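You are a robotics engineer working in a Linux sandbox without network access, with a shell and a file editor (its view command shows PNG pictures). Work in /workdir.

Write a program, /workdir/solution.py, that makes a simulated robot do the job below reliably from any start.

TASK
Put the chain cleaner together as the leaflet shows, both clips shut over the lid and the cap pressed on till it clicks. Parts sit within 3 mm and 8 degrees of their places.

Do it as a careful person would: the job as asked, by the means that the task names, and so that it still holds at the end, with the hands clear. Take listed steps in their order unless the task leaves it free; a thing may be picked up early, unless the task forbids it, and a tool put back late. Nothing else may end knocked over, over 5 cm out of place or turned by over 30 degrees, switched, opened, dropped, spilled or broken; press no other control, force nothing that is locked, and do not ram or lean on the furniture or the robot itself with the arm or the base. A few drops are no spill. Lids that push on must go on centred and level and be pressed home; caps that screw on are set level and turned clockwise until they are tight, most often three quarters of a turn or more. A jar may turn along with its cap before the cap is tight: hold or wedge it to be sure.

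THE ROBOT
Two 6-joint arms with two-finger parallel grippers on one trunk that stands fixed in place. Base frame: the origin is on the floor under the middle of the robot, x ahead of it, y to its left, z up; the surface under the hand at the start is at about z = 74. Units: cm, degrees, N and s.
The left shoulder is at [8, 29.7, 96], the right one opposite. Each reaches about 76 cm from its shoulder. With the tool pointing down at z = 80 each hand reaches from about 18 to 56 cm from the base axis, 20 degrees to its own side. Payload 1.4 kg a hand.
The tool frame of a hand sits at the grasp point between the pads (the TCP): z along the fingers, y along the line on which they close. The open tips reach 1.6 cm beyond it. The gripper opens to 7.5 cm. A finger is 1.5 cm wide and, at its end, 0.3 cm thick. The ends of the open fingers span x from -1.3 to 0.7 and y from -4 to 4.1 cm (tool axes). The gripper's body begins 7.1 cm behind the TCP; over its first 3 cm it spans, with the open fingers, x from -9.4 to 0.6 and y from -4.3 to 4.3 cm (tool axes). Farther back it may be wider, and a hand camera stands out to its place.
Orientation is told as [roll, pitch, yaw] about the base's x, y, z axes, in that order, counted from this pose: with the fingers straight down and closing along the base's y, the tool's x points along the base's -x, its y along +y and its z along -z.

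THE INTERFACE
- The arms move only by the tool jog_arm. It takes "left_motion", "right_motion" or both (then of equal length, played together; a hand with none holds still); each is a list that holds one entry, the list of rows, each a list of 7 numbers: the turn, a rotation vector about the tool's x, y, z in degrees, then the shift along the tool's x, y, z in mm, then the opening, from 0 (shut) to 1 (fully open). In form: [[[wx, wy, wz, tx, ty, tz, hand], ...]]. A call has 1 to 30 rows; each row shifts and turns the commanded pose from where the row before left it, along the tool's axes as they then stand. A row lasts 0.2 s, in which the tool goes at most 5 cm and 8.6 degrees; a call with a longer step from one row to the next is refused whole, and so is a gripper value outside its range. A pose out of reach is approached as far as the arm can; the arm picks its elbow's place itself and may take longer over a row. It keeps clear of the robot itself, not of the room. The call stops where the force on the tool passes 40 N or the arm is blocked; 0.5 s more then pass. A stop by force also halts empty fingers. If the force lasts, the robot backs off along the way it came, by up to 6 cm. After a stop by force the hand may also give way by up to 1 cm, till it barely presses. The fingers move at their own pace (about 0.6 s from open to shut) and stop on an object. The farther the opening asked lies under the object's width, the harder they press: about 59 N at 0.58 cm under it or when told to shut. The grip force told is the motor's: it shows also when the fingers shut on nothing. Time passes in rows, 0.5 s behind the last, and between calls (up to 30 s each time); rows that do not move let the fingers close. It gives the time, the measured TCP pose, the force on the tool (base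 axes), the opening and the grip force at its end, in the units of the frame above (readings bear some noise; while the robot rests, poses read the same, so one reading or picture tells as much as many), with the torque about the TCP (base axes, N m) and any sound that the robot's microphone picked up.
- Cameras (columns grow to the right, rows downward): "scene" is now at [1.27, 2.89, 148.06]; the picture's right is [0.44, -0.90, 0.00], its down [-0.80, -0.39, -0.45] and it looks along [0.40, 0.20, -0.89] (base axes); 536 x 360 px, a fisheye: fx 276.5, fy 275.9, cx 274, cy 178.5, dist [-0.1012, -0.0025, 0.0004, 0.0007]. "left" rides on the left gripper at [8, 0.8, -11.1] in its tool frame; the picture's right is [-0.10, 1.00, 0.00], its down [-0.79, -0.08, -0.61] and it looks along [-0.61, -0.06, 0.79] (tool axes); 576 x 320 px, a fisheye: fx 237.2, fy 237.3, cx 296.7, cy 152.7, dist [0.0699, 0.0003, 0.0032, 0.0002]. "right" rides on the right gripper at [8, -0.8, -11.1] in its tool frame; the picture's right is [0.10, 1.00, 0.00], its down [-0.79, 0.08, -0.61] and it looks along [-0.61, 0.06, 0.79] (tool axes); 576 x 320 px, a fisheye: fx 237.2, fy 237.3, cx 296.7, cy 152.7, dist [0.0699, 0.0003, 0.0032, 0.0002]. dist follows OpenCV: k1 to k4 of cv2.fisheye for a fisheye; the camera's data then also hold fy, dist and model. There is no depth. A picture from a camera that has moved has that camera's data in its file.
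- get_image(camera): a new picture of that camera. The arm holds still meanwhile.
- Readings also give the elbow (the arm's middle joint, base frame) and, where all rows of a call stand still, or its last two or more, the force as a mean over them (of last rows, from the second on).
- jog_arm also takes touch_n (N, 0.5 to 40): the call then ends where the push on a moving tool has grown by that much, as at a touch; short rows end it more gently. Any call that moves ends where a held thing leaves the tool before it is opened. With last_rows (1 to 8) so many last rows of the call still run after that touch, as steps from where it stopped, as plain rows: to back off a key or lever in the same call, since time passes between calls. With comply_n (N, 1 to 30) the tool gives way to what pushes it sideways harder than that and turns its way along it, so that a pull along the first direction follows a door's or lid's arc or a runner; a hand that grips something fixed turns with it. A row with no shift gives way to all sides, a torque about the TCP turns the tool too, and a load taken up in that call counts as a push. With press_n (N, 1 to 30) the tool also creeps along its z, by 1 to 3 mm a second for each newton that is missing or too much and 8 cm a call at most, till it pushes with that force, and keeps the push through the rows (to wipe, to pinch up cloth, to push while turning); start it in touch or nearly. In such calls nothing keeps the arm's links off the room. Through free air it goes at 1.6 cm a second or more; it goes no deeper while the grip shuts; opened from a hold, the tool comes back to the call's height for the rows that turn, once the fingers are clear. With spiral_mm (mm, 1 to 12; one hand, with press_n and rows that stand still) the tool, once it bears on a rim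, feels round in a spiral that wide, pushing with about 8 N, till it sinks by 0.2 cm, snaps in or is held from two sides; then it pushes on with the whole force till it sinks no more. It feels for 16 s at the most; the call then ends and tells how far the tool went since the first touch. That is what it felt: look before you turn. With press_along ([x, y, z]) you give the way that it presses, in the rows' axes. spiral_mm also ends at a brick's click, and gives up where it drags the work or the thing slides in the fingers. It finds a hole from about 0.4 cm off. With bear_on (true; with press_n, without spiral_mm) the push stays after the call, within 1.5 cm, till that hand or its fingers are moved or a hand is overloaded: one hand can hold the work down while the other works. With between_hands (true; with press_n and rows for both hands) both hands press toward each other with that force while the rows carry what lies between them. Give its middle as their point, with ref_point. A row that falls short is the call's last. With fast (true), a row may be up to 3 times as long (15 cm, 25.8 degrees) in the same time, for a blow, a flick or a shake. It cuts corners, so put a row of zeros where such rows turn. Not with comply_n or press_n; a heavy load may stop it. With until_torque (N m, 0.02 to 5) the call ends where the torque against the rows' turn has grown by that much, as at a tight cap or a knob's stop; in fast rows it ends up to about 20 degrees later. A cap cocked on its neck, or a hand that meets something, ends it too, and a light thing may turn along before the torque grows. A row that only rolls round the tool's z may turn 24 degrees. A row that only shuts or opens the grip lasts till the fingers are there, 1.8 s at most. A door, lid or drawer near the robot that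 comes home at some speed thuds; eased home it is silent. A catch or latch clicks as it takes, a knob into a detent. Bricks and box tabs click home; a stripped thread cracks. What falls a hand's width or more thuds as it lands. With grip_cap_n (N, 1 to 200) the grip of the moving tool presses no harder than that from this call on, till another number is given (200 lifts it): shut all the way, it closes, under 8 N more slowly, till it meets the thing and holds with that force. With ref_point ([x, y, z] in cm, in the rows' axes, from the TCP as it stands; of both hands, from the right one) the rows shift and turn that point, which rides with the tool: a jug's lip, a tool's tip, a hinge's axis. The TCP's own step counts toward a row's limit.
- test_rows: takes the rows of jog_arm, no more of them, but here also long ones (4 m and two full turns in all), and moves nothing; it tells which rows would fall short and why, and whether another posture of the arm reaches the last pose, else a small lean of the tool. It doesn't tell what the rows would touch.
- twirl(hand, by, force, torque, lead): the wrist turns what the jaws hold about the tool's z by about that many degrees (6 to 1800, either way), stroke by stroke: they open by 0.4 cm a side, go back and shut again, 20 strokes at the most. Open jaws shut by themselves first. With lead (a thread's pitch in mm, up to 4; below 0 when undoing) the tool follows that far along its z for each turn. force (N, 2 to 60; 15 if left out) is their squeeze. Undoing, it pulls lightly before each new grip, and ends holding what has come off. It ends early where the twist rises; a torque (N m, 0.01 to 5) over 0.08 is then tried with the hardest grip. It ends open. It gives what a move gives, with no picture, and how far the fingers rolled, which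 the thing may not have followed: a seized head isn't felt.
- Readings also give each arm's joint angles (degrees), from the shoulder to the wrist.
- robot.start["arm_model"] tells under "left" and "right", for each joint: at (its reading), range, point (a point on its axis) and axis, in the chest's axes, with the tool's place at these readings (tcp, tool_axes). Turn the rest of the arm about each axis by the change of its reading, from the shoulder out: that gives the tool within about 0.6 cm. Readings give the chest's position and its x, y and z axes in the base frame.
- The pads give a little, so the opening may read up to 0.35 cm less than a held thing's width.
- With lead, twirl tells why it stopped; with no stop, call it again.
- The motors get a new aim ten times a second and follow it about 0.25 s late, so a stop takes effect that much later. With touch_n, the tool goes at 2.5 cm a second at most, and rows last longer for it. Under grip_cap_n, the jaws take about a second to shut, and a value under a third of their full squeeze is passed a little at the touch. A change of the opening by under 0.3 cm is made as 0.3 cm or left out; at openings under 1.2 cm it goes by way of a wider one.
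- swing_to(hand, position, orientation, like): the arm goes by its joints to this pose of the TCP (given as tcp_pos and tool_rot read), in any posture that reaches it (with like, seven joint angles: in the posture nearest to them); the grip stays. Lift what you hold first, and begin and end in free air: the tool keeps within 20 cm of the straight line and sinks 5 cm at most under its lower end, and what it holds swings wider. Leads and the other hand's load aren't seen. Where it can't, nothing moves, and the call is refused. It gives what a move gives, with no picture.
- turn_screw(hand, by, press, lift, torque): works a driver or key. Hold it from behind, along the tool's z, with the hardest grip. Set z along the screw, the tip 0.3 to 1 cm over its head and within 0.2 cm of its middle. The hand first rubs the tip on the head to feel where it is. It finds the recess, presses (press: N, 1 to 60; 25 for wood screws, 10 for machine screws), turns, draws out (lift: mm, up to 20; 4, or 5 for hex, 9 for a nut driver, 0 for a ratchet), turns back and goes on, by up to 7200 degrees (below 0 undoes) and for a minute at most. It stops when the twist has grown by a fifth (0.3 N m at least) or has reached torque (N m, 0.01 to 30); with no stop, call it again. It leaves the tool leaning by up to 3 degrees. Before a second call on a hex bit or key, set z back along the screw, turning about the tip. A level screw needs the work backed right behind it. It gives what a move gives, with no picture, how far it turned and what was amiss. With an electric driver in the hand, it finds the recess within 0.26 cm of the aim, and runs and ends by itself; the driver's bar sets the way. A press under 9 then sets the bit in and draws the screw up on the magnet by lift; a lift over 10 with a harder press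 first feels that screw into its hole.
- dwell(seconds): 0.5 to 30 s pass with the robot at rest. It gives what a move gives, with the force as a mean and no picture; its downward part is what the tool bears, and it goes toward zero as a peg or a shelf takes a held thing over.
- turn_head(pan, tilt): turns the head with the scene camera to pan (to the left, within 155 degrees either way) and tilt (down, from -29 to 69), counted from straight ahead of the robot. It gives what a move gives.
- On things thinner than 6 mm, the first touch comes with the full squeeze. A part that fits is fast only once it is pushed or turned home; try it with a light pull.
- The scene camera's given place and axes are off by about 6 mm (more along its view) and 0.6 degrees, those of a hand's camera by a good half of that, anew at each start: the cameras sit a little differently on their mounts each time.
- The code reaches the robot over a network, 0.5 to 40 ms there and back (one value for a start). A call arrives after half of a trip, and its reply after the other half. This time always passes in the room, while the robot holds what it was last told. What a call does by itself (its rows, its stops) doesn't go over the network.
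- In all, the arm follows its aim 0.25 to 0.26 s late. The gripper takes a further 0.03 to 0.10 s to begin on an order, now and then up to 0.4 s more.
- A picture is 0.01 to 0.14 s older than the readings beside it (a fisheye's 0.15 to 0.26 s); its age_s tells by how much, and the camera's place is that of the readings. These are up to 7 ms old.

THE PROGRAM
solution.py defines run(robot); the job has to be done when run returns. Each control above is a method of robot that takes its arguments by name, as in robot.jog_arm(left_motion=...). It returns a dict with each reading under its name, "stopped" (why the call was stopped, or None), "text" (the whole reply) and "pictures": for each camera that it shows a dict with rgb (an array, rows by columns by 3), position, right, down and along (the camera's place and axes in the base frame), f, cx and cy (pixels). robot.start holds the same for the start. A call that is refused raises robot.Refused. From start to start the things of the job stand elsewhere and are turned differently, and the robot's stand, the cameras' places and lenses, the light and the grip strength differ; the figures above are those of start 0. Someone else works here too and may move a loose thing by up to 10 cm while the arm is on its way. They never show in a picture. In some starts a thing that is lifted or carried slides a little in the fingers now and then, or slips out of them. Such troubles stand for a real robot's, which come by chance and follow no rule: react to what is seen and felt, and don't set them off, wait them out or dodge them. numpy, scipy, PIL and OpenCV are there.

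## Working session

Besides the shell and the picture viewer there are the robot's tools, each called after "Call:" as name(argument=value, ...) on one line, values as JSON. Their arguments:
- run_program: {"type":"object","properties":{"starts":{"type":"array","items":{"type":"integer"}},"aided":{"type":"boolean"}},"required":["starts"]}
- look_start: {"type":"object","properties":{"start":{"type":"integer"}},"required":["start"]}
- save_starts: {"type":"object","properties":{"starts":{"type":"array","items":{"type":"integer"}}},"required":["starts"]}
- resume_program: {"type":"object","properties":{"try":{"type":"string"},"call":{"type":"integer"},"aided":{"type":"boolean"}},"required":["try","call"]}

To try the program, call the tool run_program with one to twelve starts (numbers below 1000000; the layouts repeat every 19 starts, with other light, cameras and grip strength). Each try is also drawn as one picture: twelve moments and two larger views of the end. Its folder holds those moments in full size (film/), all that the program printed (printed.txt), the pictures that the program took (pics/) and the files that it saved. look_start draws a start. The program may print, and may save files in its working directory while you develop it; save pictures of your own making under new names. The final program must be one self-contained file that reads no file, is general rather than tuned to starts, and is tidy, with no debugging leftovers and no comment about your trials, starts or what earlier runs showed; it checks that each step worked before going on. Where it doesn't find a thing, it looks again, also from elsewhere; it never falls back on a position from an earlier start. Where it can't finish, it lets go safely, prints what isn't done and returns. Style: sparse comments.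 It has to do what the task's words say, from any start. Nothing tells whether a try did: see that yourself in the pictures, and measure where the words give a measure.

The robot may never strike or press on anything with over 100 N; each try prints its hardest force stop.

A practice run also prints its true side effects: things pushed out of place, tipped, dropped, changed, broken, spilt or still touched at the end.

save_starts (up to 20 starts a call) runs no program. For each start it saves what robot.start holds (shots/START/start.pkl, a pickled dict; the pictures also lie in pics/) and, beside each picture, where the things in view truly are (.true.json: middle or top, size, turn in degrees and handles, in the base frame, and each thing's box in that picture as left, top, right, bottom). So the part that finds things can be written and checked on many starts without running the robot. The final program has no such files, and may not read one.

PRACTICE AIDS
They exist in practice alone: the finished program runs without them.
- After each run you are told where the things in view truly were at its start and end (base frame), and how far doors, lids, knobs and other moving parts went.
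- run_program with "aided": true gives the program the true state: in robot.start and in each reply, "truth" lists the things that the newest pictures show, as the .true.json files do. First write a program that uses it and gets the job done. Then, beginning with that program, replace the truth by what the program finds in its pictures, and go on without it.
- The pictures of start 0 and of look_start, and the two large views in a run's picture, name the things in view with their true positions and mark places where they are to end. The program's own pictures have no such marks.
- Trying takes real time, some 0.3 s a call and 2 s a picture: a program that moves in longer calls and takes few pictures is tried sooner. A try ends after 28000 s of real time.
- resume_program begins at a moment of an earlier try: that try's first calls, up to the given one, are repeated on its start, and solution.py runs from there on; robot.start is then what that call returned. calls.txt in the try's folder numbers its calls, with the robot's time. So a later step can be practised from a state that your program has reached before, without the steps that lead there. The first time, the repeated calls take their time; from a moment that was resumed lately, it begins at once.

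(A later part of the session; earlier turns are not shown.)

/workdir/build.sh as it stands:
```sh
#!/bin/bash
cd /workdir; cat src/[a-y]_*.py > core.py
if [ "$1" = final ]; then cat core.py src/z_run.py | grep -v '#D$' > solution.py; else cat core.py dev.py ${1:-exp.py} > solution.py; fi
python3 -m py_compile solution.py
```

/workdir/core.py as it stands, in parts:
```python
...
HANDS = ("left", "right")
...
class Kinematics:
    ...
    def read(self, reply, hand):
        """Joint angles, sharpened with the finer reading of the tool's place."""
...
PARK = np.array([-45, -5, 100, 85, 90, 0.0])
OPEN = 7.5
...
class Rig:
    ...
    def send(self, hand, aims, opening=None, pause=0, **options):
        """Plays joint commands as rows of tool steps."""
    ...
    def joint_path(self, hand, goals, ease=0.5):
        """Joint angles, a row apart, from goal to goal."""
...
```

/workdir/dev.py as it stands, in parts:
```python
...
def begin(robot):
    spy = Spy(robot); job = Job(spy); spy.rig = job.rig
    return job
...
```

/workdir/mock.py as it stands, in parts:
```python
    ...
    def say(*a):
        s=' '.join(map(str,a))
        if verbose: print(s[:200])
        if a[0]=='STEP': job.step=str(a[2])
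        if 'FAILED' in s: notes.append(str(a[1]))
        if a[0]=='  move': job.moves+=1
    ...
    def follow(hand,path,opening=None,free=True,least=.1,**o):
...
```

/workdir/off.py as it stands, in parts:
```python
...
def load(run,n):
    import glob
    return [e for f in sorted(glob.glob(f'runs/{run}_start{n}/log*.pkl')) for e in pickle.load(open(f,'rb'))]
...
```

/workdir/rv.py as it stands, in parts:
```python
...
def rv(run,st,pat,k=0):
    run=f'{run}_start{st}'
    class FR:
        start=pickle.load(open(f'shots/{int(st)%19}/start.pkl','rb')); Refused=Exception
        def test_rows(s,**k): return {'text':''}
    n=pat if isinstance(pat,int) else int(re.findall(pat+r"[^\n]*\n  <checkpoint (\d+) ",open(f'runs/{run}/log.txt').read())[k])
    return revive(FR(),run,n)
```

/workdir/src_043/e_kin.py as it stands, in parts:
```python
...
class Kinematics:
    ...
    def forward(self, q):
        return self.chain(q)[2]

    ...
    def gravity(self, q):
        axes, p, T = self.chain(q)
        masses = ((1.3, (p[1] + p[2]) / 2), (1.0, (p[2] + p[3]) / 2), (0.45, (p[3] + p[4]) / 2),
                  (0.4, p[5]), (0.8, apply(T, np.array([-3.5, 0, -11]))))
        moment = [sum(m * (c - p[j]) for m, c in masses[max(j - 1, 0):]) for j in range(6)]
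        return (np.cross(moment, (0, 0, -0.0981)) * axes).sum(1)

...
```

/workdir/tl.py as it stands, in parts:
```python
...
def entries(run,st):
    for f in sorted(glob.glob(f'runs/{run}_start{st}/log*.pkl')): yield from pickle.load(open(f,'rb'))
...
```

```bash
cd /workdir && cat src/g_world.py; cp -r src src_046
```

```text
# ---------------------------------------------------------------- what is where

KINDS = {"tub": "tub", "magnet": "magnet", "sponge": "sponge", "brush 1": "brush", "paddle": "paddle",
         "brush 2": "brush", "handle": "handle", "lid": "lid", "cap": "cap"}
REST = {"brush": 1.65, "paddle": 1.65}
FALLEN = {"sponge": [shift(z=0.94) @ turn(y=90) @ shift(z=-2.69), shift(z=1.76) @ turn(x=90) @ shift(z=-2.69)],
          "brush": [shift(z=1.77) @ turn(x=46), shift(z=1.77) @ turn(x=-46)]}
FALLEN["paddle"] = FALLEN["brush"]
PERIOD = {"tub": 360, "handle": 360, "magnet": 0, "cap": 0}
PLAY = np.array([0.12, 0.1, 0.1, 0.2, 0.15, 0.15])


def spread(x, y, z, roll, pitch, yaw):
    return np.r_[x, y, z, np.radians([roll, pitch, yaw])]


def clip_pose(side, angle):
    return shift(HINGE[0], side * HINGE[1], HINGE[2]) @ turn(z=90 - 90 * side) @ turn(x=-angle)


class Thing:
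    def __init__(self, name, kind):
        self.name, self.kind, self.parent, self.T = name, kind, None, None
        self.last, self.sought = None, 0  # where it was lost, and how often it has been sought since
        self.pads = self.width = self.gripped = None
        self.rests = [shift(z=REST.get(kind, 0.0))]
        self.shape(MODELS[kind])

    def shape(self, solids):
        self.solids = [(solid, np.eye(4)) for solid in solids]

    def on_table(self, x, y, yaw):
        return shift(x, y, TABLE) @ turn(z=yaw) @ self.rests[0]

    def cloud(self):
        return np.concatenate([apply(local, solid.cloud) for solid, local in self.solids])


class World:
    """Kalman filter over the errors of arms and cameras and the poses of the things."""

    def __init__(self, arms):
        self.arms, self.things = arms, {name: Thing(name, kind) for name, kind in KINDS.items()}
        self.mounts, self.wood, self.latest, self.clips, self.calibrated = {}, {}, {}, {}, set()
        lens = np.array([0.004, 0.002, 0.6, 0.6])
        blocks = {("mount", "scene"): spread(0.6, 0.6, 0.9, 0.6, 0.6, 0.6), ("lens", "scene"): lens}
        for hand in HANDS:
            blocks["arm", hand] = np.r_[[2.0] * 6, 0.1, 0.15, 0.5, 0.08, 0.03, 0.03, 0.06, 0.06, 0.05]
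            blocks["play", hand], blocks["lens", hand] = PLAY, lens
            blocks["base", hand] = spread(0.3, 0.3, 0.3, 0.4, 0.6, 0.2)
            blocks["mount", hand] = spread(0.35, 0.35, 0.5, 0.4, 0.4, 0.4)
        blocks.update({name: np.zeros(6) for name in self.things})
        ends = np.cumsum([len(b) for b in blocks.values()])
        self.slot = {key: slice(end - len(b), end) for (key, b), end in zip(blocks.items(), ends)}
        self.P = np.diag(np.concatenate(list(blocks.values())) ** 2)
        self.x = np.zeros(len(self.P))
        for hand in HANDS:
            self.x[self.slot["arm", hand]][9:] = (-0.35, -0.05, -0.03, -0.15, -0.17, -0.1)
        self.set_clips({1: 80, -1: 80})

    def set_clips(self, angles):
        self.clips.update(angles)
        self.things["tub"].solids[1:] = [(MODELS["clip"][0], clip_pose(s, a)) for s, a in self.clips.items()]

    def factors(self, hand, q, lag):
        return np.c_[np.eye(6), np.diag(self.arms[hand].kin.gravity(q))[:, 1:4], np.diag(lag.clip(-2.5, 2.5))]

    def joint_error(self, hand, q, lag, x=None):
        x = self.x if x is None else x
        return self.factors(hand, q, lag) @ x[self.slot["arm", hand]] + x[self.slot["play", hand]]

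    def base(self, hand, x=None):
        foot = shift(*self.arms[hand].kin.foot, 92)
        return foot @ twist((self.x if x is None else x)[self.slot["base", hand]]) @ inv(foot), foot

    def frame(self, name, x=None):
        """Pose of a hand or a thing, and how the state moves it."""
        x = self.x if x is None else x
        if name is None:
            return np.eye(4), np.zeros((6, len(x)))
        if name in self.things:
            thing = self.things[name]
            if thing.T is None:
                raise Moved(f"the {name} is not where it was")
            T, J = self.frame(thing.parent, x)
            T = T @ thing.T @ twist(x[self.slot[name]])
            J[:, self.slot[name]] = adjoint(T)
            return T, J
        arm = self.arms[name]
        A = self.factors(name, arm.q, arm.aim - arm.q)
        q = arm.q + A @ x[self.slot["arm", name]] + x[self.slot["play", name]]
        base, foot = self.base(name, x)
        J = np.zeros((6, len(x)))
        J[:, self.slot["play", name]] = arm.kin.jacobian(q, np.zeros(3))
        J[:, self.slot["arm", name]] = J[:, self.slot["play", name]] @ A
        J[:, self.slot["base", name]] = adjoint(foot)
        return base @ arm.kin.forward(q), J

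    def pose(self, name):
        return self.frame(name)[0]

    def known(self, name):
        return name not in self.things or self.things[name].T is not None and self.known(self.things[name].parent)

    def root(self, name):
        """The hand or the loose thing that a thing rides with."""
        while name in self.things and self.things[name].parent is not None:
            name = self.things[name].parent
        return name

    def assembly(self, name):
        """The solids of a thing and of all that is fitted to it, with their poses in its frame."""
        fitted = [(child, thing) for child, thing in self.things.items() if thing.parent == name]
        return self.things[name].solids + [(solid, thing.T @ T) for child, thing in fitted for solid, T in self.assembly(child)]

    def cloud(self, name):
        return np.concatenate([apply(local, solid.cloud) for solid, local in self.assembly(name)])

    def camera(self, picture, x=None):
        x = self.x if x is None else x
        name = picture.camera
        T, J = self.frame(None if name == "scene" else name, x)
        T = T @ (picture.given if name == "scene" else self.mounts[name]) @ twist(x[self.slot["mount", name]])
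        J[:, self.slot["mount", name]] = adjoint(T)
        picture.lens = x[self.slot["lens", name]]
        return T, J

    def picture(self, camera, data):
        picture = Picture(data, self.wood.get(camera))
        picture.camera, self.latest[camera] = camera, picture
        if picture.wood is not None:
            self.wood.setdefault(camera, picture.wood)
        if camera in HANDS and camera not in self.mounts:
            self.mounts[camera] = inv(self.arms[camera].kin.forward(self.arms[camera].q)) @ picture.given
        if camera in HANDS and camera not in self.calibrated and self.arms[camera].width > 3:
            self.calibrate(picture)
        return picture

    def fade(self, key, keep, sigma):
        s = self.slot[key]
        self.x[s] *= keep
        self.P[s] *= keep[:, None]
        self.P[:, s] *= keep
        self.P[s, s] += np.diag(sigma ** 2)

    def arm_moved(self, hand, travel, steered):
        keep = np.exp(-0.07 * np.minimum(steered, 1) - travel / 15)
        self.fade(("play", hand), keep, PLAY * np.sqrt(1 - keep ** 2))

    def loosen(self, name, sigma, axes=np.eye(4)):
        A = adjoint(axes) * sigma
        self.P[self.slot[name], self.slot[name]] += A @ A.T

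    def put(self, name, parent, T, sigma):
        self.things[name].parent, self.things[name].T = parent, T
        self.fade(name, np.zeros(6), sigma)

    def hand_over(self, name, parent, symmetry=np.eye(4)):
        """Lets a thing ride with another parent, from where it is now."""
        (T, J), (B, JB) = self.frame(name), self.frame(parent)
        T = T @ symmetry
        F = np.eye(len(self.x))
        F[self.slot[name]] = adjoint(inv(T)) @ (J - JB)
        self.P = F @ self.P @ F.T
        self.things[name].parent, self.things[name].T = parent, inv(B) @ T

    def bodies(self, x=None):
        """Every solid whose place is known: owner, solid, pose and Jacobian."""
        out = []
        for name, thing in self.things.items():
            if self.known(name):
                T, J = self.frame(name, x)
                out += [(name, solid, T @ local, J) for solid, local in thing.solids]
        for hand, arm in self.arms.items():
            T, J = self.frame(hand, x)
            out += [(hand, MODELS[part][0], T @ shift(y=side * arm.width / 2), J)
                    for part, side in (("finger+", 1), ("finger-", -1), ("palm", 0))]
        return out

    @staticmethod
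    def visible(picture, camera, bodies, k, creases=True):
        """Edge points of body k in view: place, outward direction, whether against another colour."""
        _, solid, T, _ = bodies[k]
        eye = camera[:3, 3]
        p, out, outline = solid.edges(apply(inv(T), eye), creases and solid.colour in ("blue", "grey"))
        spacing = 0.17 * picture.focal[0] / np.linalg.norm(apply(T, solid.centre) - eye)
        keep = picture.shows(picture.project(apply(inv(camera) @ T, p)))
        keep &= np.arange(len(p)) % max(1, int(2 / spacing)) == 0
        p, out, outline = p[keep], out[keep], outline[keep]
        gap = 0.17 * 2 / spacing
        rays = np.concatenate([apply(T, p + d * out) - eye for d in (0, gap, -gap)])
        hidden, same = np.zeros(len(p), bool), np.zeros(len(p), bool)
        for j, (_, other, B, _) in enumerate(bodies):
            t = other.hit(apply(inv(B), eye), rays @ B[:3, :3]).reshape(3, -1)
            hidden |= (t[0] < 1) | (t[1] < 0.98) | ((t[2] < 0.98) & (j != k))
            if other.colour == solid.colour or other.colour in SHINY and solid.colour in SHINY:
                same |= np.isfinite(t[1])
        hidden |= same & (solid.colour not in ("blue", "grey", "yellow") or not creases)
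        return p[~hidden], out[~hidden], (outline & ~same)[~hidden]

    @staticmethod
    def image_of(picture, T, p, out):
        uv = picture.project(apply(T, p))
        return uv, unit(picture.project(apply(T, p + 0.01 * out)) - uv)

    @staticmethod
    def match(picture, camera, mine, others, window, on_wood=False):
        """Slides the silhouette of some bodies over the colours. Gives score, shift and share in view."""
        corners = np.concatenate([picture.project(apply(inv(camera) @ T, solid.corners)) for _, solid, T, _ in mine])
        low, high = corners.min(0), corners.max(0)
        if (high < 0).any() or (low > picture.size).any() or (high - low).max() > 600:
            return 0.0, np.zeros(2), 0.0
        step = max(0.7, np.sqrt(np.prod(high - low + 1) / 1100))
        n = int(np.ceil(window / step))
        wide = np.dstack(np.meshgrid(*[np.arange(a - (n + 4) * step, b + (n + 5) * step, step) for a, b in zip(low, high)]))
        grid = wide[n:len(wide) - n, n:wide.shape[1] - n]
        rays = picture.ray(grid.reshape(-1, 2)) @ camera[:3, :3].T
        depth = np.array([solid.hit(apply(inv(T), camera[:3, 3]), rays @ T[:3, :3]) for _, solid, T, _ in mine + others])
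        depth = depth.reshape(-1, *grid.shape[:2])
        whole, shown = np.isfinite(depth[:len(mine)]).any(0), picture.shows(grid)
        inside = [whole & shown & (depth.argmin(0) == k) for k in range(len(mine))]
        ring = ndimage.binary_dilation(whole, iterations=4) & ~ndimage.binary_dilation(whole) & shown
        for (_, solid, _, _), d in zip(others, depth[len(mine):]):
            if on_wood or solid.colour in (None, mine[0][1].colour):
                ring &= np.isinf(d)
        if np.sum(inside) < 8:
            return 0.0, np.zeros(2), 0.0

        def total(colour, mask):
            return cv2.matchTemplate(sample(picture.likeness(colour), wide), np.float32(mask), cv2.TM_CCORR)

        fill = sum(total(b[1].colour, mask) for b, mask in zip(mine, inside)) / np.sum(inside)
        around = total("wood" if on_wood else mine[0][1].colour, ring) / max(ring.sum(), 1)
        score = fill * (around if on_wood else 1 - around)
        d = np.mgrid[-n:n + 1, -n:n + 1]
        best = np.unravel_index((score * np.exp(-0.04 * (d * d).sum(0) / (n * n + 1))).argmax(), score.shape)
        return float(score[best]), (np.array(best[::-1]) - n) * step, np.sum(inside) / whole.sum()

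    def bare_share(self, picture, name):
        """How much of a thing the picture shows."""
        bodies = self.bodies()
        return self.match(picture, self.camera(picture)[0], [b for b in bodies if b[0] == name], [b for b in bodies if b[0] != name], 0)[2]

    def turn_blades(self, picture):
        """From the side the paddle shows single blades. Turns them as the picture has them."""
        T, camera, blades = self.pose("paddle"), self.camera(picture)[0], MODELS["blades"][0]
        if abs(unit(apply(inv(T), camera[:3, 3]))[1]) > 0.6:
            others = [b for b in self.bodies() if b[0] != "paddle"]
            phase = max(range(0, 36, 3), key=lambda a: self.match(picture, camera, [(None, blades, T @ turn(y=a), None)], others, 3)[0])
            self.things["paddle"].solids = [(blades, turn(y=phase))]

    def facing(self, picture):
        """From -1 to 1, how far a picture shows the tub's cup on the expected side and not opposite."""
        camera, T, vote = self.camera(picture)[0], self.pose("tub"), 0.0
        screens = [b[1:3] for b in self.bodies() if b[1] is not MODELS["tub"][0]] + [(MODELS["tub hull"][0], T)]
        for sign in (1, -1):
            p = apply(T, lathe([(0.95, 0.3), (0.95, 0.7), (0.95, 1.1)], (*CUP, 0)) * (sign, sign, 1))
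            uv = picture.project(apply(inv(camera), p))
            clear = picture.shows(uv)
            for solid, B in screens:
                clear &= np.isinf(solid.hit(apply(inv(B), camera[:3, 3]), (p - camera[:3, 3]) @ B[:3, :3]))
            vote += sign * np.mean(clear * (2 * sample(picture.likeness("blue"), uv) - 1))
        return np.clip(vote, -1, 1)

    def rows(self, picture, view, body, p, normal):
        """Image of edge points, and how the state moves them along their normals."""
        (camera, JC), (_, _, T, J) = view, body
        spot = apply(T, p)
        local = apply(inv(camera), spot)
        uv = picture.project(local)
        pull = np.stack([((picture.project(local + 1e-3 * e) - uv) * normal).sum(1) for e in np.eye(3)], 1) * 1e3
        pull = pull @ camera[:3, :3].T
        rows = np.c_[pull, np.cross(spot, pull)] @ (J - JC)
        for i, e in enumerate(np.eye(4), self.slot["lens", picture.camera].start):
            rows[:, i] = ((picture.project(local, picture.lens + 1e-3 * e) - uv) * normal).sum(1) * 1e3
        return uv, rows

    def calibrate(self, picture):
        """Finds how a hand's camera sits on its mount, from the fingers in its picture."""
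        hand, fits = picture.camera, []
        for depth in (-0.9, -0.45, 0, 0.45, 0.9, 1.35):
            start = self.x.copy()
            start[self.slot["mount", hand]][2] += depth
            start = self.fit(picture, [hand], start=start)[0]
            fits.append(self.fit(picture, [hand], False, start))
        x, P, share = max(fits, key=lambda fit: fit[2][hand] or 0)
        say("    calibrate", hand, np.round([f[2][hand] * 100 for f in fits]), 10 * x[self.slot["mount", hand]][:3])  #D
        if (share[hand] or 0) > 0.62:
            self.accept(x, P)
            self.calibrated.add(hand)

    def fit(self, picture, names, slide=True, start=None):
        """Fits the named things to a picture. Gives the new state, and each one's share of edges found
        (None where it is out of view)."""
        x, seen, offsets = self.x if start is None else start, {}, {}
        view, bodies = self.camera(picture, x), self.bodies(x)
        groups = {name: [k for k, b in enumerate(bodies) if b[0] == name and b[1].colour] for name in names}
        for name, which in groups.items():
            centre = np.tile(bodies[which[0]][1].centre, (2, 1))
            rows = self.rows(picture, view, bodies[which[0]], centre, np.eye(2))[1]
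            doubt = np.sqrt(np.diag(rows @ self.P @ rows.T).max())
            offsets[name] = np.zeros(2)
            if slide and doubt > 1.5:
                others = [b for b in bodies if b[0] != name]
                score, offset, _ = self.match(picture, view[0], [bodies[k] for k in which], others, min(3 * doubt + 2, 45))
                offsets[name] = offset * (score > 0.3)
        for n, reach in enumerate((5, 4, 3, 2, 1.5, 1.5)):
            view, bodies, found = self.camera(picture, x), self.bodies(x), {}
            for name, which in groups.items():
                parts = []
                for k in which:
                    if n in (0, 1, 3):
                        seen[k] = self.visible(picture, view[0], bodies, k, creases=n > 2)
                    p, out, outline = seen[k]
                    if len(p):
                        normal = self.image_of(picture, inv(view[0]) @ bodies[k][2], p, out)[1]
                        uv, rows = self.rows(picture, view, bodies[k], p, normal)
                        lead = offsets[name] * (n == 0)
                        miss, weight = picture.find_edges(uv + lead, normal, reach, bodies[k][1].colour, outline)
                        parts.append((rows, miss + normal @ lead, weight, outline, normal, uv))
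                if parts:
                    found[name] = [np.concatenate(column) for column in zip(*parts)]
            new, P = self.solve(x, found, reach, trust=n == 0)
            x, step = new, new - x
        share = dict.fromkeys(names)
        for name, (rows, miss, weight, outline, *_) in found.items():
            good = (weight > 0.2) & (np.abs(miss - rows @ step) < 1)
            if outline.sum() > 9:
                share[name] = good[outline].sum() / (outline.sum() + 3)
        self.found = found  #D
        return x, P, share

    def solve(self, x, found, reach, trust):
        step = np.zeros(len(x))
        for n in range(3):
            H, g = np.zeros_like(self.P), np.zeros(len(x))
            for rows, miss, weight, outline, normal, _ in found.values():
                if n or not trust:
                    weight = weight / (1 + ((miss - rows @ step) / (0.3 * reach)) ** 2) ** (1 + (n > 0))
                weight = weight * np.where(outline, 1, 0.5)
                weight = weight / (0.3 * reach) ** 2 / (1 + weight.sum() / 80)
                # Blur swells or shifts a whole outline; that must not pass for distance.
                bias = np.c_[0.25 * outline, 0.1 * normal]
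                B, R = bias * weight[:, None], rows * weight[:, None]
                R -= B @ np.linalg.solve(np.eye(3) + bias.T @ B, B.T @ rows)
                H += R.T @ rows
                g += R.T @ miss
            P = np.linalg.solve(np.eye(len(x)) + self.P @ H, self.P)
            step = self.x - x + P @ (g + H @ (x - self.x))
        return x + step, (P + P.T) / 2

    def accept(self, x, P):
        self.x, self.P = x.copy(), P
        for name, thing in self.things.items():
            if thing.T is not None:
                thing.T = thing.T @ twist(self.x[self.slot[name]])
            self.x[self.slot[name]] = 0
```

```bash
cd /workdir && cat dev.py; cat rv.py; cat tl.py | head -40; cat ed.py; cat seg.sh fl.sh
```

```text
import pickle as _pk, time as _time, traceback as _tb
LOG = []
_f = None
def say(*a):
    global _f
    if _f is None: _f = open('log.txt', 'w')
    np.set_printoptions(precision=1, suppress=True, linewidth=200)
    print(*a, file=_f); _f.flush()
def _snap(w):
    return dict(x=w.x.copy(), P=w.P.astype(np.float32), arms={h: (a.q.copy(), a.aim.copy(), a.width) for h, a in w.arms.items()},
                things={n: (t.parent, None if t.T is None else t.T.copy()) for n, t in w.things.items()}, clips=dict(w.clips), wood=dict(w.wood), mounts=dict(w.mounts))
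class Spy:
    def __init__(s, r): s.r = r; s.start = r.start; s.Refused = r.Refused; s.n = 0; s.truth = r.start.get('truth'); s.rig = None
    def __getattr__(s, k):
        def call(**kw):
            rep = getattr(s.r, k)(**kw); s.n += 1
            if k == 'get_image':
                s.truth = rep.get('truth'); s.last = len(LOG)
                LOG.append(('pic', kw['camera'], rep['pictures'][kw['camera']], _snap(s.rig.world), s.truth, s.n))
            elif k != 'test_rows':
                extra = [l for l in rep['text'].split('\n') if not l.startswith(('left_', 'right_', 'time', 'chest', 'head')) and 'joints allow' not in l]
                if rep['stopped'] or any(extra): say('   [%d] %s' % (s.n, k), rep['stopped'], ' | '.join(extra)[:300])
                LOG.append(('go', k, {a: b for a, b in rep.items() if a not in ('pictures', 'truth', 'text')}, {h: a.aim.copy() for h, a in s.rig.arms.items()}, s.n))
            return rep
        return call
_TR = {'cleaner tub': 'tub', 'round magnet': 'magnet', 'sponge': 'sponge', 'brush': 'brush', 'paddle': 'paddle', 'cleaner lid': 'lid', 'black handle': 'handle', 'filler': 'cap'}
VERBOSE = False
def true_things(lay):
    out = {}; b = 0
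    for t in lay or []:
        for k, v in _TR.items():
            if k in t['name']:
                if v == 'brush': b += 1; v = f'brush {b}'
                out[v] = (np.array(t['centre']), t['yaw'], t.get('tilt', 0))
    return out
_MID = {'tub': (0, -1.1, 2.4), 'magnet': (0, 0, 1.1), 'sponge': (0, 0, 2.7), 'handle': (0, 0, 1.15), 'lid': (0, 0, 1.85), 'cap': (0, 0, .65)}
def report(job, hand, share):
    w = job.world; spy = job.rig.robot; tr = true_things(spy.truth); s = f'      [{spy.n}] {hand[0]}'; E = {}
    LOG[spy.last] = LOG[spy.last][:6] + (_snap(w),)
    for n, v in share.items():
        if n in HANDS or v is None: continue
        s += f' {n} {v:.2f}'; kind = KINDS[n]; T = w.pose(n); c = apply(T, np.array(_MID.get(kind, (0, 0, 0.))))
        cand = [t for k, t in tr.items() if KINDS[k] == kind]
        if cand:
            t = min(cand, key=lambda t: np.linalg.norm(t[0] - c)); p = PERIOD.get(kind, 180); E[n] = (c - t[0], wrap(yaw_of(T) - t[1], p) if p else 0, t)
    keys = list(E)
    if len(keys) >= 2 and keys[1] == 'tub' and w.things[keys[0]].parent:
        R = w.pose('tub')[:3, :3].T; t, u = E[keys[0]][2], E['tub'][2]
        s += f' rel.err {10 * R @ (E[keys[0]][0] - E["tub"][0])} {E[keys[0]][1] - E["tub"][1]:.1f}'
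        place = SEATS[keys[0]].place if keys[0] != 'cap' else SEATS['lid'].place @ SEATS['cap'].place
        s += f' true {10 * (turn(z=-u[1])[:3, :3] @ (t[0] - u[0]) + _MID["tub"] - apply(place, np.array(_MID.get(KINDS[keys[0]], (0, 0, 0.)))))} y{wrap(t[1] - u[1], 180):.0f} t{t[2]}' + (f' TUBTILT {u[2]}' if u[2] else '')
    elif keys: s += f' err {10 * E[keys[0]][0]} {E[keys[0]][1]:.1f}'
    say(s)
def save():
    chunk, k, n = [], 0, 0
    for e in LOG + [None]:
        if e is None or n == 45:
            _pk.dump(chunk, open(f'log{k:02d}.pkl', 'wb')); chunk, k, n = [], k + 1, 0
        if e: chunk.append(e); n += e[0] == 'pic'

def begin(robot):
    spy = Spy(robot); job = Job(spy); spy.rig = job.rig
    return job
CHECK = {}
def _plain(o, skip): return {k: v for k, v in vars(o).items() if k not in skip}
def checkpoint(job, label=''):
    spy = job.rig.robot
    if not hasattr(spy, 'n'): return
    CHECK[spy.n] = _pk.dumps(dict(world=_plain(job.world, ('arms', 'things', 'slot', 'found', 'latest')), things={n: _plain(t, ('solids',)) for n, t in job.things.items()},
        arms={h: _plain(a, ()) | {'kin': vars(a.kin)} for h, a in job.rig.arms.items()}, finder=_plain(job.finder, ('world',)),
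        job=_plain(job, ('rig', 'world', 'things', 'finder', 'planner', 'picture')), still=job.rig.still))
    say(f'  <checkpoint {spy.n} {label}>'); _pk.dump(CHECK, open('check.pkl', 'wb'))
def revive(robot, run, n):
    c = _pk.loads(_pk.load(open(f'/workdir/runs/{run}/check.pkl', 'rb'))[n])
    if 'arm_model' not in robot.start:
        class R: pass
        first = _pk.load(open('/workdir/shots/0/start.pkl', 'rb')); real = robot; robot = R(); robot.start = first; robot.Refused = getattr(real, 'Refused', None)
    else: real = robot
    spy = Spy(robot); job = Job(spy); spy.rig = job.rig; spy.r = real; spy.n = n
    vars(job.world).update(c['world']); job.world.set_clips({}); vars(job.finder).update(c['finder']); vars(job).update(c['job']); job.rig.still = c['still']
    for k, v in c['things'].items():
        t = job.things[k]; vars(t).update(v)
        if t.parent in HANDS and t.width is None: t.width = c['arms'][t.parent]['width'] + .1

    for h, v in c['arms'].items():
        a = job.rig.arms[h]; vars(a.kin).update(v.pop('kin')); vars(a).update(v)
    return job
from off import *
import sys,re
exec(open('dev.py').read().replace("def say(*a):","def say_(*a):"))
say=core.say=lambda *a:None
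core.checkpoint=lambda *a:None
def rv(run,st,pat,k=0):
    run=f'{run}_start{st}'
    class FR:
        start=pickle.load(open(f'shots/{int(st)%19}/start.pkl','rb')); Refused=Exception
        def test_rows(s,**k): return {'text':''}
    n=pat if isinstance(pat,int) else int(re.findall(pat+r"[^\n]*\n  <checkpoint (\d+) ",open(f'runs/{run}/log.txt').read())[k])
    return revive(FR(),run,n)
from rv import *
import glob
np.set_printoptions(precision=1,suppress=True,linewidth=200)
def entries(run,st):
    for f in sorted(glob.glob(f'runs/{run}_start{st}/log*.pkl')): yield from pickle.load(open(f,'rb'))
if __name__=='__main__':
  run,st,a,b=sys.argv[1],sys.argv[2],int(sys.argv[3]),int(sys.argv[4]); names=sys.argv[5].split(','); hands=sys.argv[6:] 
  for e in entries(run,st):
    n=e[5] if e[0]=='pic' else e[4]
    if a<=n<=b:
        if e[0]=='pic': tr=true_things(e[4]); print(n,'pic',e[1][0],*[(k,*tr[k]) for k in names if k in tr])
        else: print(n,'go',e[1],*[(e[2][h+'_tcp_pos'],e[2][h+'_tool_rot'],e[2][h+'_ft_force']) for h in hands])
def sub(p,*pairs):
    p='/workdir/src/'+p if '/' not in p else p; s=open(p).read()
    for a,b in zip(pairs[::2],pairs[1::2]):
        assert s.count(a)==1,(p,a,s.count(a)); s=s.replace(a,b)
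    open(p,'w').write(s)
#!/bin/bash
# seg.sh RUN START 'failure text' before after : log around the first such line
grep -v "stops so far\|identify\|checkpoint\|  view\|  route" runs/$1_start$2/log.txt | grep -m1 -B$4 -A$5 "$3" | cut -c1-${6:-150}
#!/bin/bash
# fl.sh RUN : failures and outcome of each start
for d in $(ls -d runs/$1_start* | sort -t t -k3 -n); do echo -n "${d##*start}: "; grep -v "stops so far" $d/log.txt | awk '/^STEP/ {step=$2 $3 $4} /FAILED/ {sub(/ *FAILED /,""); if ($0==last) c++; else {if (c) printf "(x%d) ", c+1; c=0; printf "; %s", $0; last=$0}} /^ALL DONE|^NOT DONE|Error|^cpu/ {if (c) printf "(x%d)", c+1; c=0; printf " | %s", substr($0,1,60)}' | sed 's/the //g'; echo; done
```

```bash
cd /workdir && export OMP_NUM_THREADS=1 OPENBLAS_NUM_THREADS=1; ./seg.sh 046 104 'something lies' 12 3; grep -h "set down" runs/04[0-6]_start*/log.txt | awk '{print $3}' | sort -n | awk '{a[NR]=$1} END {print NR, a[1], a[int(NR*.1)], a[int(NR*.5)], a[int(NR*.9)], a[int(NR*.97)], a[NR-2], a[NR-1], a[NR]}'
```

```text
      [432] r handle 0.82 tub 0.82 rel.err [-1.2  0.4  0.1] 0.3 true [ 0.9  0.1 -0.5] y0 t2
    SEATED handle [0.2 0.2 1. ] 1.6 1.0
STEP fit ('lid',) 0
  move lid right 2.8 [49. 21.] -30
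      [438] r lid 0.79 err [-4.8 -8.4  0.5] -0.2
      [440] r lid 0.76 err [-4.6 -8.1  0.5] -0.3
      [444] r lid 0.76 err [-4.4 -8.1  0.5] -0.3
    took lid width 1.23 20.3
      [452] r lid 0.76 err [-3.9 -8.   0.3] -0.1
      [454] r lid 0.77 err [-4.2 -9.   0.5] -0.3
      [456] r lid 0.93 err [-1.6 -4.2  0.8] -0.9
    set down 0.93 1.2
  FAILED something lies under the lid
      [467] r lid 0.90 err [-6.7 -1.4  0.7] -0.4
    set down 0.03 1.1
      [472] r lid 0.96 tub 0.01 err [-7.6 -1.5  0.5] -0.6
352 -0.38 -0.11 0.04 0.23 0.36 0.93 1.41 1.43
```

```bash
cd /workdir && export OMP_NUM_THREADS=1 OPENBLAS_NUM_THREADS=1; cat > t85.py <<'E'
from tl import *
for e in entries('046',104):
    if e[0]=='go' and 452<=e[4]<=467:
        q=np.delete(np.array(e[2]['right_joint angles']),2)
        print(e[4],e[1],e[2]['right_tcp_pos'],q,e[3]['right']-q,e[2]['right_ft_force'])
E
python3 t85.py; grep -n "set down 1\.\|set down 0\.[4-9]" runs/04[0-6]_start*/log.txt
```

```text
453 jog_arm [67.78, -2.45, 80.27] [ 26.1  72.9  42.1  14.5 101.2  10.2] [ 0.1 -2.6  1.7 -1.9  0.1  0.1] [15.3, 7.9, -2.8]
455 jog_arm [48.18, 21.57, 81.2] [ 46.4  72.4  40.5  19.6  67.5 -18.7] [-0.  -1.2  0.  -1.3  0.   0.3] [10.0, 9.6, -2.1]
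457 jog_arm [48.41, 21.87, 80.3] [ 46.4  73.1  41.9  16.2  67.5 -18.6] [-0.   0.1 -0.4 -0.9  0.   0.2] [3.7, 4.3, -0.3]
458 jog_arm [48.58, 22.1, 80.01] [ 46.4  73.2  43.1  13.6  67.5 -18.4] [-0.   0.  -0.6  0.8  0.   0. ] [2.4, 2.8, -0.7]
459 jog_arm [48.56, 22.08, 80.0] [ 46.4  73.1  43.3  13.5  67.5 -18.4] [-0.   0.1 -0.9  0.7  0.2  0. ] [-5.4, -4.8, -0.2]
460 jog_arm [48.43, 21.85, 80.15] [ 46.4  73.   42.3  15.6  67.7 -18.4] [-0.   0.2  0.3 -1.5  0.1  0.3] [-5.4, -5.8, 0.6]
461 jog_arm [48.66, 22.02, 80.38] [ 46.4  73.1  42.4  14.8  67.6 -18.4] [-0.   0.1  0.2 -0.4  0.2  0.3] [-6.5, -6.7, 0.7]
462 jog_arm [48.93, 22.42, 80.9] [ 46.4  73.2  41.6  14.1  67.7 -18.4] [-0.   0.3  1.  -0.4  0.1  0.3] [-13.8, -13.1, 1.5]
463 swing_to [48.9, 22.39, 80.87] [ 46.4  73.2  41.6  14.2  67.7 -18.4] [-0.   0.3  1.  -0.5  0.1  0.3] [-13.0, -13.4, 1.5]
464 swing_to [48.91, 22.45, 80.95] [ 46.4  73.3  41.2  14.4  67.7 -18.4] [-0.   0.2  1.4 -0.7  0.1  0.3] [0.2, 1.0, -0.1]
465 jog_arm [48.4, 21.82, 82.47] [ 46.4  72.3  38.   21.7  67.6 -18.4] [ 0.  -2.  -0.1 -1.2  0.1  0. ] [10.1, 10.8, -2.0]
466 jog_arm [34.93, -0.93, 81.71] [ 31.7  28.9 116.1  13.6  42.5 -65.2] [ 0.2 -0.5 -0.1  0.7 -0.4  0.3] [1.2, -0.1, -1.7]
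runs/040_start54/log.txt:145:    set down 0.56 0.9
runs/040_start58/log.txt:112:    set down 1.41 1.3
runs/040_start58/log.txt:116:    set down 0.58 3.0
runs/041_start58/log.txt:90:    set down 0.88 2.2
runs/041_start58/log.txt:95:    set down 0.67 2.8
runs/041_start62/log.txt:175:    set down 0.74 0.6
runs/041_start62/log.txt:179:    set down 1.43 0.3
runs/046_start104/log.txt:293:    set down 0.93 1.2
```

```bash
cd /workdir && export OMP_NUM_THREADS=1 OPENBLAS_NUM_THREADS=1; sed -n 1,74p src/e_kin.py | grep -n "def gravity" -A12; cat > t86.py <<'E'
from tl import *
job=rv('046',104,r"STEP fit \('lid',\) 0")
k=job.rig.arms['right'].kin
np.set_printoptions(precision=2,suppress=True)
print(job.rig.arms['right'].lag, job.rig.arms['left'].lag)
for q in ([0,-5,100,85,90,0],[0,15,120,45,90,0],[0,25,80,60,90,0],[0,40,60,45,90,0],[0,55,40,30,90,0],[46,73,42,14,67,0]):
    q=np.array(q,float); print(q,k.forward(q)[:3,3],k.gravity(q))
E
python3 t86.py
```

```text
43:    def gravity(self, q):
44-        axes, p, T = self.chain(q)
45-        masses = ((1.3, (p[1] + p[2]) / 2), (1.0, (p[2] + p[3]) / 2), (0.45, (p[3] + p[4]) / 2),
46-                  (0.4, p[5]), (0.8, apply(T, np.array([-3.5, 0, -11]))))
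47-        moment = [sum(m * (c - p[j]) for m, c in masses[max(j - 1, 0):]) for j in range(6)]
48-        return (np.cross(moment, (0, 0, -0.0981)) * axes).sum(1)
49-
50-    def inverse(self, T, margin=0.0):
51-        """The elbow-up joint angles for a pose, or None."""
52-        wrist = apply(T, self.wrist)
53-        dx, dy = wrist[:2] - self.foot
54-        azimuth = np.arctan2(dy, dx)
55-        R = rot((0, 0, -azimuth)) @ T[:3, :3] @ self.level.T
[[-0.52 -1.33 -1.01 -1.58 -0.81 -0.68]
 [ 0.51  1.43  0.8   1.18  0.93  0.87]] [[-0.72 -1.69 -1.74 -0.4  -1.06 -1.05]
 [ 0.2   1.08  0.18  1.66  0.92  0.71]]
[  0.  -5. 100.  85.  90.   0.] [ 26.25 -29.97 102.08] [ 0.    4.53  5.28  0.02  0.   -0.  ]
[  0.  15. 120.  45.  90.   0.] [ 32.02 -29.97  84.35] [ 0.    6.78  4.57  0.02  0.   -0.  ]
[ 0. 25. 80. 60. 90.  0.] [ 46.37 -29.97  95.  ] [ 0.    9.36  5.75  0.43  0.   -0.  ]
[ 0. 40. 60. 45. 90.  0.] [ 60.34 -29.97  95.64] [ 0.   11.74  6.25  0.94  0.   -0.  ]
[ 0. 55. 40. 30. 90.  0.] [ 71.74 -29.97  97.57] [ 0.   13.59  6.59  1.33  0.   -0.  ]
[46. 73. 42. 14. 67.  0.] [47.79 22.64 81.07] [ 0.   14.62  6.45  1.23  0.14 -0.02]
```

```bash
cd /workdir && cat > exp_fr.py <<'E'
def run(robot):
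    job=begin(robot); rig=job.rig; out=[]
    try:
        for hand in HANDS:
            arm=rig.arms[hand]
            rig.follow(hand, rig.joint_path(hand, [PARK]), OPEN)
            for q in ([-55,-20,110,85,90,0],[-55,5,95,70,90,0],[-55,25,80,60,90,0],[-55,40,60,45,90,0],[-55,58,32,30,90,0]):
                q=np.array(q,float)
                rig.follow(hand, rig.joint_path(hand, [q]))
                rec=[]
                for s in (1,-1,1,-1):
                    aim=q+s*np.array([3,5,-4,4,0,0])
                    rig.send(hand, np.linspace(arm.aim, aim, 9)[1:], pause=3)
                    rec.append((arm.aim-arm.q)[:4])
                out.append((hand,q,arm.kin.gravity(arm.q),rec))
            rig.follow(hand, rig.joint_path(hand, [PARK]), OPEN)
    except Exception: say(_tb.format_exc())
    _pk.dump(out,open('fr.pkl','wb'))
E
./build.sh exp_fr.py; pkill -f mock.py; cat tmp/m0.txt tmp/m1.txt | wc -l;  cat tmp/m0.txt tmp/m1.txt | grep -v "OK {} .*tall \[[0-9]" | cut -c1-250
```

```text
37
16 ('045', '92') OK {} moves 3 tall [-1.7, '(1,)']  60
28 ('043', '83') OK {'the lid is out of reach': 1} moves 5 tall [3.0, '(1,)'] shoved before ('sponge',) to [38.6 10.4] -34 56
35 ('043', '90') OK {'the other arm is in the way': 1} moves 1 tall [1.7, "('lid',)"] shoved before ('cap',) to [38.5  8.9] -35 48
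```

Call:
run_program(starts=[104,58,62,100], aided=true)

```text
start 104: the program ran to its end; ended at 158 s after 54 calls; force stops 0; side effects: none; picture: runs/047_start104/film.png
truly, at the start (base frame, cm): blue cleaner tub middle [49.6, 12.7, 76.4], turned 2.0 degrees; round magnet middle [57.0, -6.3, 75.1], turned -21.0 degrees; yellow sponge middle [39.0, 22.1, 76.7], turned -114.0 degrees; brush wheel middle [69.7, 25.5, 75.6], turned -2.0 degrees; paddle wheel middle [49.0, -9.7, 75.6], turned 146.0 degrees; brush wheel middle [65.7, 12.4, 75.6], turned 68.0 degrees; clear cleaner lid middle [68.9, -2.9, 75.8], turned -94.0 degrees; black handle middle [49.6, 29.9, 75.1], turned -98.0 degrees; orange filler cap middle [60.7, -18.0, 74.6], turned -96.0 degrees; twenty-one tooth sprocket middle [33.9, -24.6, 77.7], turned -107.0 degrees; sixteen tooth sprocket middle [45.1, -24.4, 77.7], turned -119.0 degrees; nineteen tooth sprocket middle [33.5, -36.0, 77.7], turned -104.0 degrees; fifteen tooth sprocket middle [44.1, -34.4, 77.7], turned -83.0 degrees; thirteen tooth sprocket middle [54.5, -25.2, 77.7], turned -112.0 degrees; front orange clip middle [50.5, 9.8, 77.6], turned to 80.0 degrees (shut 0.0, open 80.0); sprocket board middle [43.7, -35.0, 76.0], turned -90.0 degrees
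truly, at the end (base frame, cm): blue cleaner tub middle [49.6, 12.7, 76.4], turned 2.0 degrees; round magnet middle [57.0, -6.3, 75.1], turned -21.0 degrees; yellow sponge middle [39.0, 22.1, 76.7], turned -114.0 degrees; brush wheel middle [69.7, 25.5, 75.6], turned -2.0 degrees; paddle wheel middle [49.0, -9.7, 75.6], turned 146.0 degrees; brush wheel middle [65.7, 12.4, 75.6], turned 68.0 degrees; clear cleaner lid middle [68.9, -2.9, 75.8], turned -94.0 degrees; black handle middle [49.6, 29.9, 75.1], turned -98.0 degrees; orange filler cap middle [60.7, -18.0, 74.6], turned -96.0 degrees; seventeen tooth sprocket middle [33.3, -46.2, 77.7], turned -68.0 degrees; nineteen tooth sprocket middle [33.5, -36.0, 77.7], turned -104.0 degrees; blue spacer middle [32.3, -55.7, 77.1], turned -90.0 degrees; blue spacer middle [38.7, -55.7, 77.1], turned -90.0 degrees; fourteen tooth sprocket middle [43.5, -44.6, 77.7], turned -74.0 degrees; twenty-one tooth sprocket middle [33.9, -24.6, 77.7], turned -107.0 degrees; fifteen tooth sprocket middle [44.1, -34.4, 77.7], turned -83.0 degrees
truly, parts that move: front orange clip turns from 0 (shut) to 80 (open) degrees: 80 at the start, 80 to 80 on the way, 80 at the end

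start 58: the program ran to its end; ended at 159 s after 54 calls; force stops 0; side effects: pump leaflet was pushed out of place; picture: runs/047_start58/film.png
truly, at the start (base frame, cm): blue cleaner tub middle [41.3, 4.5, 76.4], turned -72.0 degrees; round magnet middle [47.4, 11.3, 75.1], turned -45.0 degrees; yellow sponge middle [76.6, 20.2, 76.7], turned 49.0 degrees; brush wheel middle [38.8, 41.4, 75.6], turned 32.0 degrees; paddle wheel middle [47.9, 18.5, 75.6], turned 114.0 degrees; brush wheel middle [40.5, 27.7, 75.6], turned -17.0 degrees; clear cleaner lid middle [60.0, 9.4, 75.8], turned -47.0 degrees; black handle middle [22.6, 27.0, 75.1], turned 180.0 degrees; orange filler cap middle [46.8, -8.4, 74.6], turned -160.0 degrees; front orange clip middle [38.8, 2.8, 77.6], turned to 80.0 degrees (shut 0.0, open 80.0); scrap tray middle [25.7, 41.0, 75.1], turned -45.0 degrees; back orange clip middle [46.4, 5.3, 77.6], turned to 80.0 degrees (shut 0.0, open 80.0); twenty-one tooth sprocket middle [55.5, -21.7, 77.7], turned -62.0 degrees; new seal middle [17.1, 44.7, 74.5], turned -45.0 degrees; worn seal middle [22.8, 50.4, 74.5], turned -45.0 degrees; leaflet middle [61.1, 41.4, 87.3], turned -42.0 degrees
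truly, at the end (base frame, cm): blue cleaner tub middle [41.3, 4.5, 76.4], turned -72.0 degrees; yellow sponge middle [76.6, 20.2, 76.7], turned 49.0 degrees; brush wheel middle [38.8, 41.4, 75.6], turned 32.0 degrees; paddle wheel middle [47.9, 18.5, 75.6], turned 114.0 degrees; brush wheel middle [40.5, 27.7, 75.6], turned -17.0 degrees; clear cleaner lid middle [60.0, 9.4, 75.8], turned -47.0 degrees; black handle middle [22.6, 27.0, 75.1], turned 180.0 degrees; orange filler cap middle [46.8, -8.4, 74.6], turned -160.0 degrees; new seal middle [17.1, 44.7, 74.5], turned -45.0 degrees; scrap tray middle [25.7, 41.0, 75.1], turned -45.0 degrees; worn seal middle [22.8, 50.4, 74.5], turned -45.0 degrees; leaflet middle [61.1, 41.4, 87.3], turned -42.0 degrees
truly, parts that move: front orange clip turns from 0 (shut) to 80 (open) degrees: 80 at the start, 80 to 80 on the way, 80 at the end; back orange clip turns from 0 (shut) to 80 (open) degrees: 80 at the start, 80 to 80 on the way, 80 at the end

start 62: the program ran to its end; ended at 160 s after 54 calls; force stops 0; side effects: none; picture: runs/047_start62/film.png
truly, at the start (base frame, cm): blue cleaner tub middle [53.1, 7.5, 76.4], turned 166.0 degrees; round magnet middle [58.9, -11.3, 75.1], turned -148.0 degrees; yellow sponge middle [55.9, -2.5, 76.7], turned 148.0 degrees; brush wheel middle [45.5, -2.9, 75.6], turned -119.0 degrees; paddle wheel middle [39.8, 3.9, 75.6], turned -178.0 degrees; brush wheel middle [39.0, 20.8, 75.6], turned 177.0 degrees; clear cleaner lid middle [31.1, -9.4, 75.8], turned 53.0 degrees; black handle middle [48.8, 22.4, 75.1], turned -30.0 degrees; orange filler cap middle [40.9, 12.6, 74.6], turned -45.0 degrees; sixteen tooth sprocket middle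 [35.1, -24.4, 77.7], turned -119.0 degrees; twenty-one tooth sprocket middle [23.9, -24.6, 77.7], turned -107.0 degrees; thirteen tooth sprocket middle [44.5, -25.2, 77.7], turned -112.0 degrees; front orange clip middle [52.9, 10.5, 77.6], turned to 80.0 degrees (shut 0.0, open 80.0); fifteen tooth sprocket middle [34.1, -34.4, 77.7], turned -83.0 degrees; back orange clip middle [51.0, 2.7, 77.6], turned to 80.0 degrees (shut 0.0, open 80.0); nineteen tooth sprocket middle [23.5, -36.0, 77.7], turned -104.0 degrees
truly, at the end (base frame, cm): blue cleaner tub middle [53.1, 7.5, 76.4], turned 166.0 degrees; round magnet middle [58.9, -11.3, 75.1], turned -148.0 degrees; yellow sponge middle [55.9, -2.5, 76.7], turned 148.0 degrees; brush wheel middle [45.5, -2.9, 75.6], turned -119.0 degrees; paddle wheel middle [39.8, 3.9, 75.6], turned -178.0 degrees; brush wheel middle [39.0, 20.8, 75.6], turned 177.0 degrees; clear cleaner lid middle [31.1, -9.4, 75.8], turned 53.0 degrees; black handle middle [48.8, 22.4, 75.1], turned -30.0 degrees; orange filler cap middle [40.9, 12.6, 74.6], turned -45.0 degrees; seventeen tooth sprocket middle [23.3, -46.2, 77.7], turned -68.0 degrees; nineteen tooth sprocket middle [23.5, -36.0, 77.7], turned -104.0 degrees; blue spacer middle [22.3, -55.7, 77.1], turned -90.0 degrees; fourteen tooth sprocket middle [33.5, -44.6, 77.7], turned -74.0 degrees; blue spacer middle [28.7, -55.7, 77.1], turned -90.0 degrees; fifteen tooth sprocket middle [34.1, -34.4, 77.7], turned -83.0 degrees; blue spacer middle [35.1, -55.7, 77.1], turned -90.0 degrees
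truly, parts that move: front orange clip turns from 0 (shut) to 80 (open) degrees: 80 at the start, 80 to 80 on the way, 80 at the end; back orange clip turns from 0 (shut) to 80 (open) degrees: 80 at the start, 80 to 80 on the way, 80 at the end

start 100: the program ran to its end; ended at 159 s after 54 calls; force stops 0; side effects: none; picture: runs/047_start100/film.png
truly, at the start (base frame, cm): blue cleaner tub middle [53.1, 7.5, 76.4], turned 166.0 degrees; round magnet middle [58.9, -11.3, 75.1], turned -148.0 degrees; yellow sponge middle [55.9, -2.5, 76.7], turned 148.0 degrees; brush wheel middle [45.5, -2.9, 75.6], turned -119.0 degrees; paddle wheel middle [39.8, 3.9, 75.6], turned -178.0 degrees; brush wheel middle [39.0, 20.8, 75.6], turned 177.0 degrees; clear cleaner lid middle [31.1, -9.4, 75.8], turned 53.0 degrees; black handle middle [48.8, 22.4, 75.1], turned -30.0 degrees; orange filler cap middle [40.9, 12.6, 74.6], turned -45.0 degrees; sixteen tooth sprocket middle [35.1, -24.4, 77.7], turned -119.0 degrees; twenty-one tooth sprocket middle [23.9, -24.6, 77.7], turned -107.0 degrees; thirteen tooth sprocket middle [44.5, -25.2, 77.7], turned -112.0 degrees; front orange clip middle [52.9, 10.5, 77.6], turned to 80.0 degrees (shut 0.0, open 80.0); back orange clip middle [51.0, 2.7, 77.6], turned to 80.0 degrees (shut 0.0, open 80.0); fifteen tooth sprocket middle [34.1, -34.4, 77.7], turned -83.0 degrees; scrap tray middle [47.2, 40.8, 75.1], turned -90.0 degrees
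truly, at the end (base frame, cm): blue cleaner tub middle [53.1, 7.5, 76.4], turned 166.0 degrees; round magnet middle [58.9, -11.3, 75.1], turned -148.0 degrees; yellow sponge middle [55.9, -2.5, 76.7], turned 148.0 degrees; brush wheel middle [45.5, -2.9, 75.6], turned -119.0 degrees; paddle wheel middle [39.8, 3.9, 75.6], turned -178.0 degrees; brush wheel middle [39.0, 20.8, 75.6], turned 177.0 degrees; clear cleaner lid middle [31.1, -9.4, 75.8], turned 53.0 degrees; black handle middle [48.8, 22.4, 75.1], turned -30.0 degrees; orange filler cap middle [40.9, 12.6, 74.6], turned -45.0 degrees; seventeen tooth sprocket middle [23.3, -46.2, 77.7], turned -68.0 degrees; nineteen tooth sprocket middle [23.5, -36.0, 77.7], turned -104.0 degrees; blue spacer middle [22.3, -55.7, 77.1], turned -90.0 degrees; fourteen tooth sprocket middle [33.5, -44.6, 77.7], turned -74.0 degrees; blue spacer middle [28.7, -55.7, 77.1], turned -90.0 degrees; fifteen tooth sprocket middle [34.1, -34.4, 77.7], turned -83.0 degrees; blue spacer middle [35.1, -55.7, 77.1], turned -90.0 degrees
truly, parts that move: front orange clip turns from 0 (shut) to 80 (open) degrees: 80 at the start, 80 to 80 on the way, 80 at the end; back orange clip turns from 0 (shut) to 80 (open) degrees: 80 at the start, 80 to 80 on the way, 80 at the end
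```

```bash
cd /workdir && python3 - <<'E'
import pickle,numpy as np
np.set_printoptions(precision=2,suppress=True,linewidth=200)
for st in (104,58,62,100):
    d=pickle.load(open(f'runs/047_start{st}/fr.pkl','rb'))
    for hand in ('left','right'):
        r=[e for e in d if e[0]==hand]
        g=np.array([e[2] for e in r]); rec=np.array([e[3] for e in r])
        up=rec[:,2]; dn=rec[:,3]
        print(st,hand[0],'J2',up[:,1],dn[:,1],'J3',dn[[0,2,4],2],up[[0,2,4],2],'J4',up[[0,4],3],dn[[0,4],3],'J1',up[[0,4],0],dn[[0,4],0])
print(g[:,1:4].T)
E
```

```text
104 l J2 [0.75 0.87 0.72 1.52 2.88] [-0.65 -1.47 -1.71 -2.15 -2.33] J3 [0.95 0.71 1.29] [-1.52 -0.5  -3.27] J4 [1.14 2.34] [-0.97 -1.35] J1 [0.63 0.32] [-0.39 -0.35]
104 r J2 [0.4  0.94 1.33 1.63 1.23] [-0.75 -0.97 -1.98 -2.3  -2.39] J3 [0.96 1.37 0.84] [-1.14 -1.32 -0.87] J4 [0.98 1.23] [-0.92 -1.25] J1 [0.37 0.14] [-0.48 -0.35]
58 l J2 [0.91 1.2  1.44 2.62 3.44] [-0.89 -1.1  -1.73 -1.65 -1.99] J3 [1.14 0.81 0.09] [-1.51 -1.52 -0.9 ] J4 [1.19 3.87] [-1.23 -0.11] J1 [0.52 1.09] [-0.29 -0.24]
58 r J2 [0.53 1.48 1.4  1.65 2.51] [-0.81 -1.1  -1.8  -2.43 -2.94] J3 [1.09 1.09 1.86] [-1.22 -1.4  -3.09] J4 [0.78 2.01] [-1.19 -1.63] J1 [0.77 0.41] [-0.41 -0.36]
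62 l J2 [0.93 1.48 1.36 1.69 0.62] [-0.49 -1.56 -1.81 -2.3  -2.77] J3 [0.82 0.95 1.2 ] [-1.48 -1.61  0.33] J4 [1.12 0.53] [-1.16 -1.43] J1 [0.32 0.25] [-0.48 -0.57]
62 r J2 [0.83 1.33 1.5  1.7  0.99] [-0.75 -1.23 -1.71 -1.63 -1.96] J3 [0.78 0.78 0.09] [-1.4  -1.69  0.55] J4 [1.33 0.44] [-1.25 -1.13] J1 [0.45 0.25] [-0.32 -0.26]
100 l J2 [0.5  1.01 0.93 1.7  1.02] [-0.84 -1.17 -1.91 -2.04 -1.99] J3 [ 0.92  1.   -0.2 ] [-0.97 -0.69 -0.18] J4 [0.89 0.8 ] [-1.07 -0.51] J1 [0.47 0.19] [-0.5 -0.5]
100 r J2 [0.55 1.43 1.75 1.84 2.5 ] [-0.56 -1.44 -2.03 -2.37 -2.31] J3 [ 0.81  1.08 -0.01] [-1.09 -1.93 -3.09] J4 [1.14 2.61] [-1.35 -0.9 ] J1 [0.41 0.25] [-0.21 -0.39]
[[ 1.87  5.9   9.03 11.48 13.65]
 [ 5.4   5.69  5.82  6.3   6.63]
 [ 0.27  0.38  0.5   0.99  1.43]]
```

```bash
cd /workdir && export OMP_NUM_THREADS=1 OPENBLAS_NUM_THREADS=1; cat > t87.py <<'E'
from tl import *
np.set_printoptions(precision=2,suppress=True)
job=rv('046',104,r"STEP fit \('lid',\) 0"); k=job.rig.arms['left'].kin
L=[];G=[]
for d in sorted(glob.glob('runs/046_start*')):
    ch=pickle.load(open(d+'/check.pkl','rb'))
    for n in re.findall(r"STEP fit \('(?:paddle|brush 2|handle)',\) 0\n  <checkpoint (\d+) ",open(d+'/log.txt').read()):
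        c=pickle.loads(ch[int(n)]); a=c['arms']['left']; L.append(a['lag']); G.append(k.gravity(a['q'])[1])
print(np.mean(L,0),np.std(L,0),np.mean(G),np.std(G))
E
python3 t87.py
```

```text
[[-0.48 -1.77 -1.15 -1.   -0.97 -0.81]
 [ 0.46  1.38  0.72  1.08  0.99  0.81]] [[0.11 0.22 0.33 0.22 0.13 0.13]
 [0.17 0.24 0.28 0.28 0.11 0.15]] 8.466561111892856 1.1926685979337845
```

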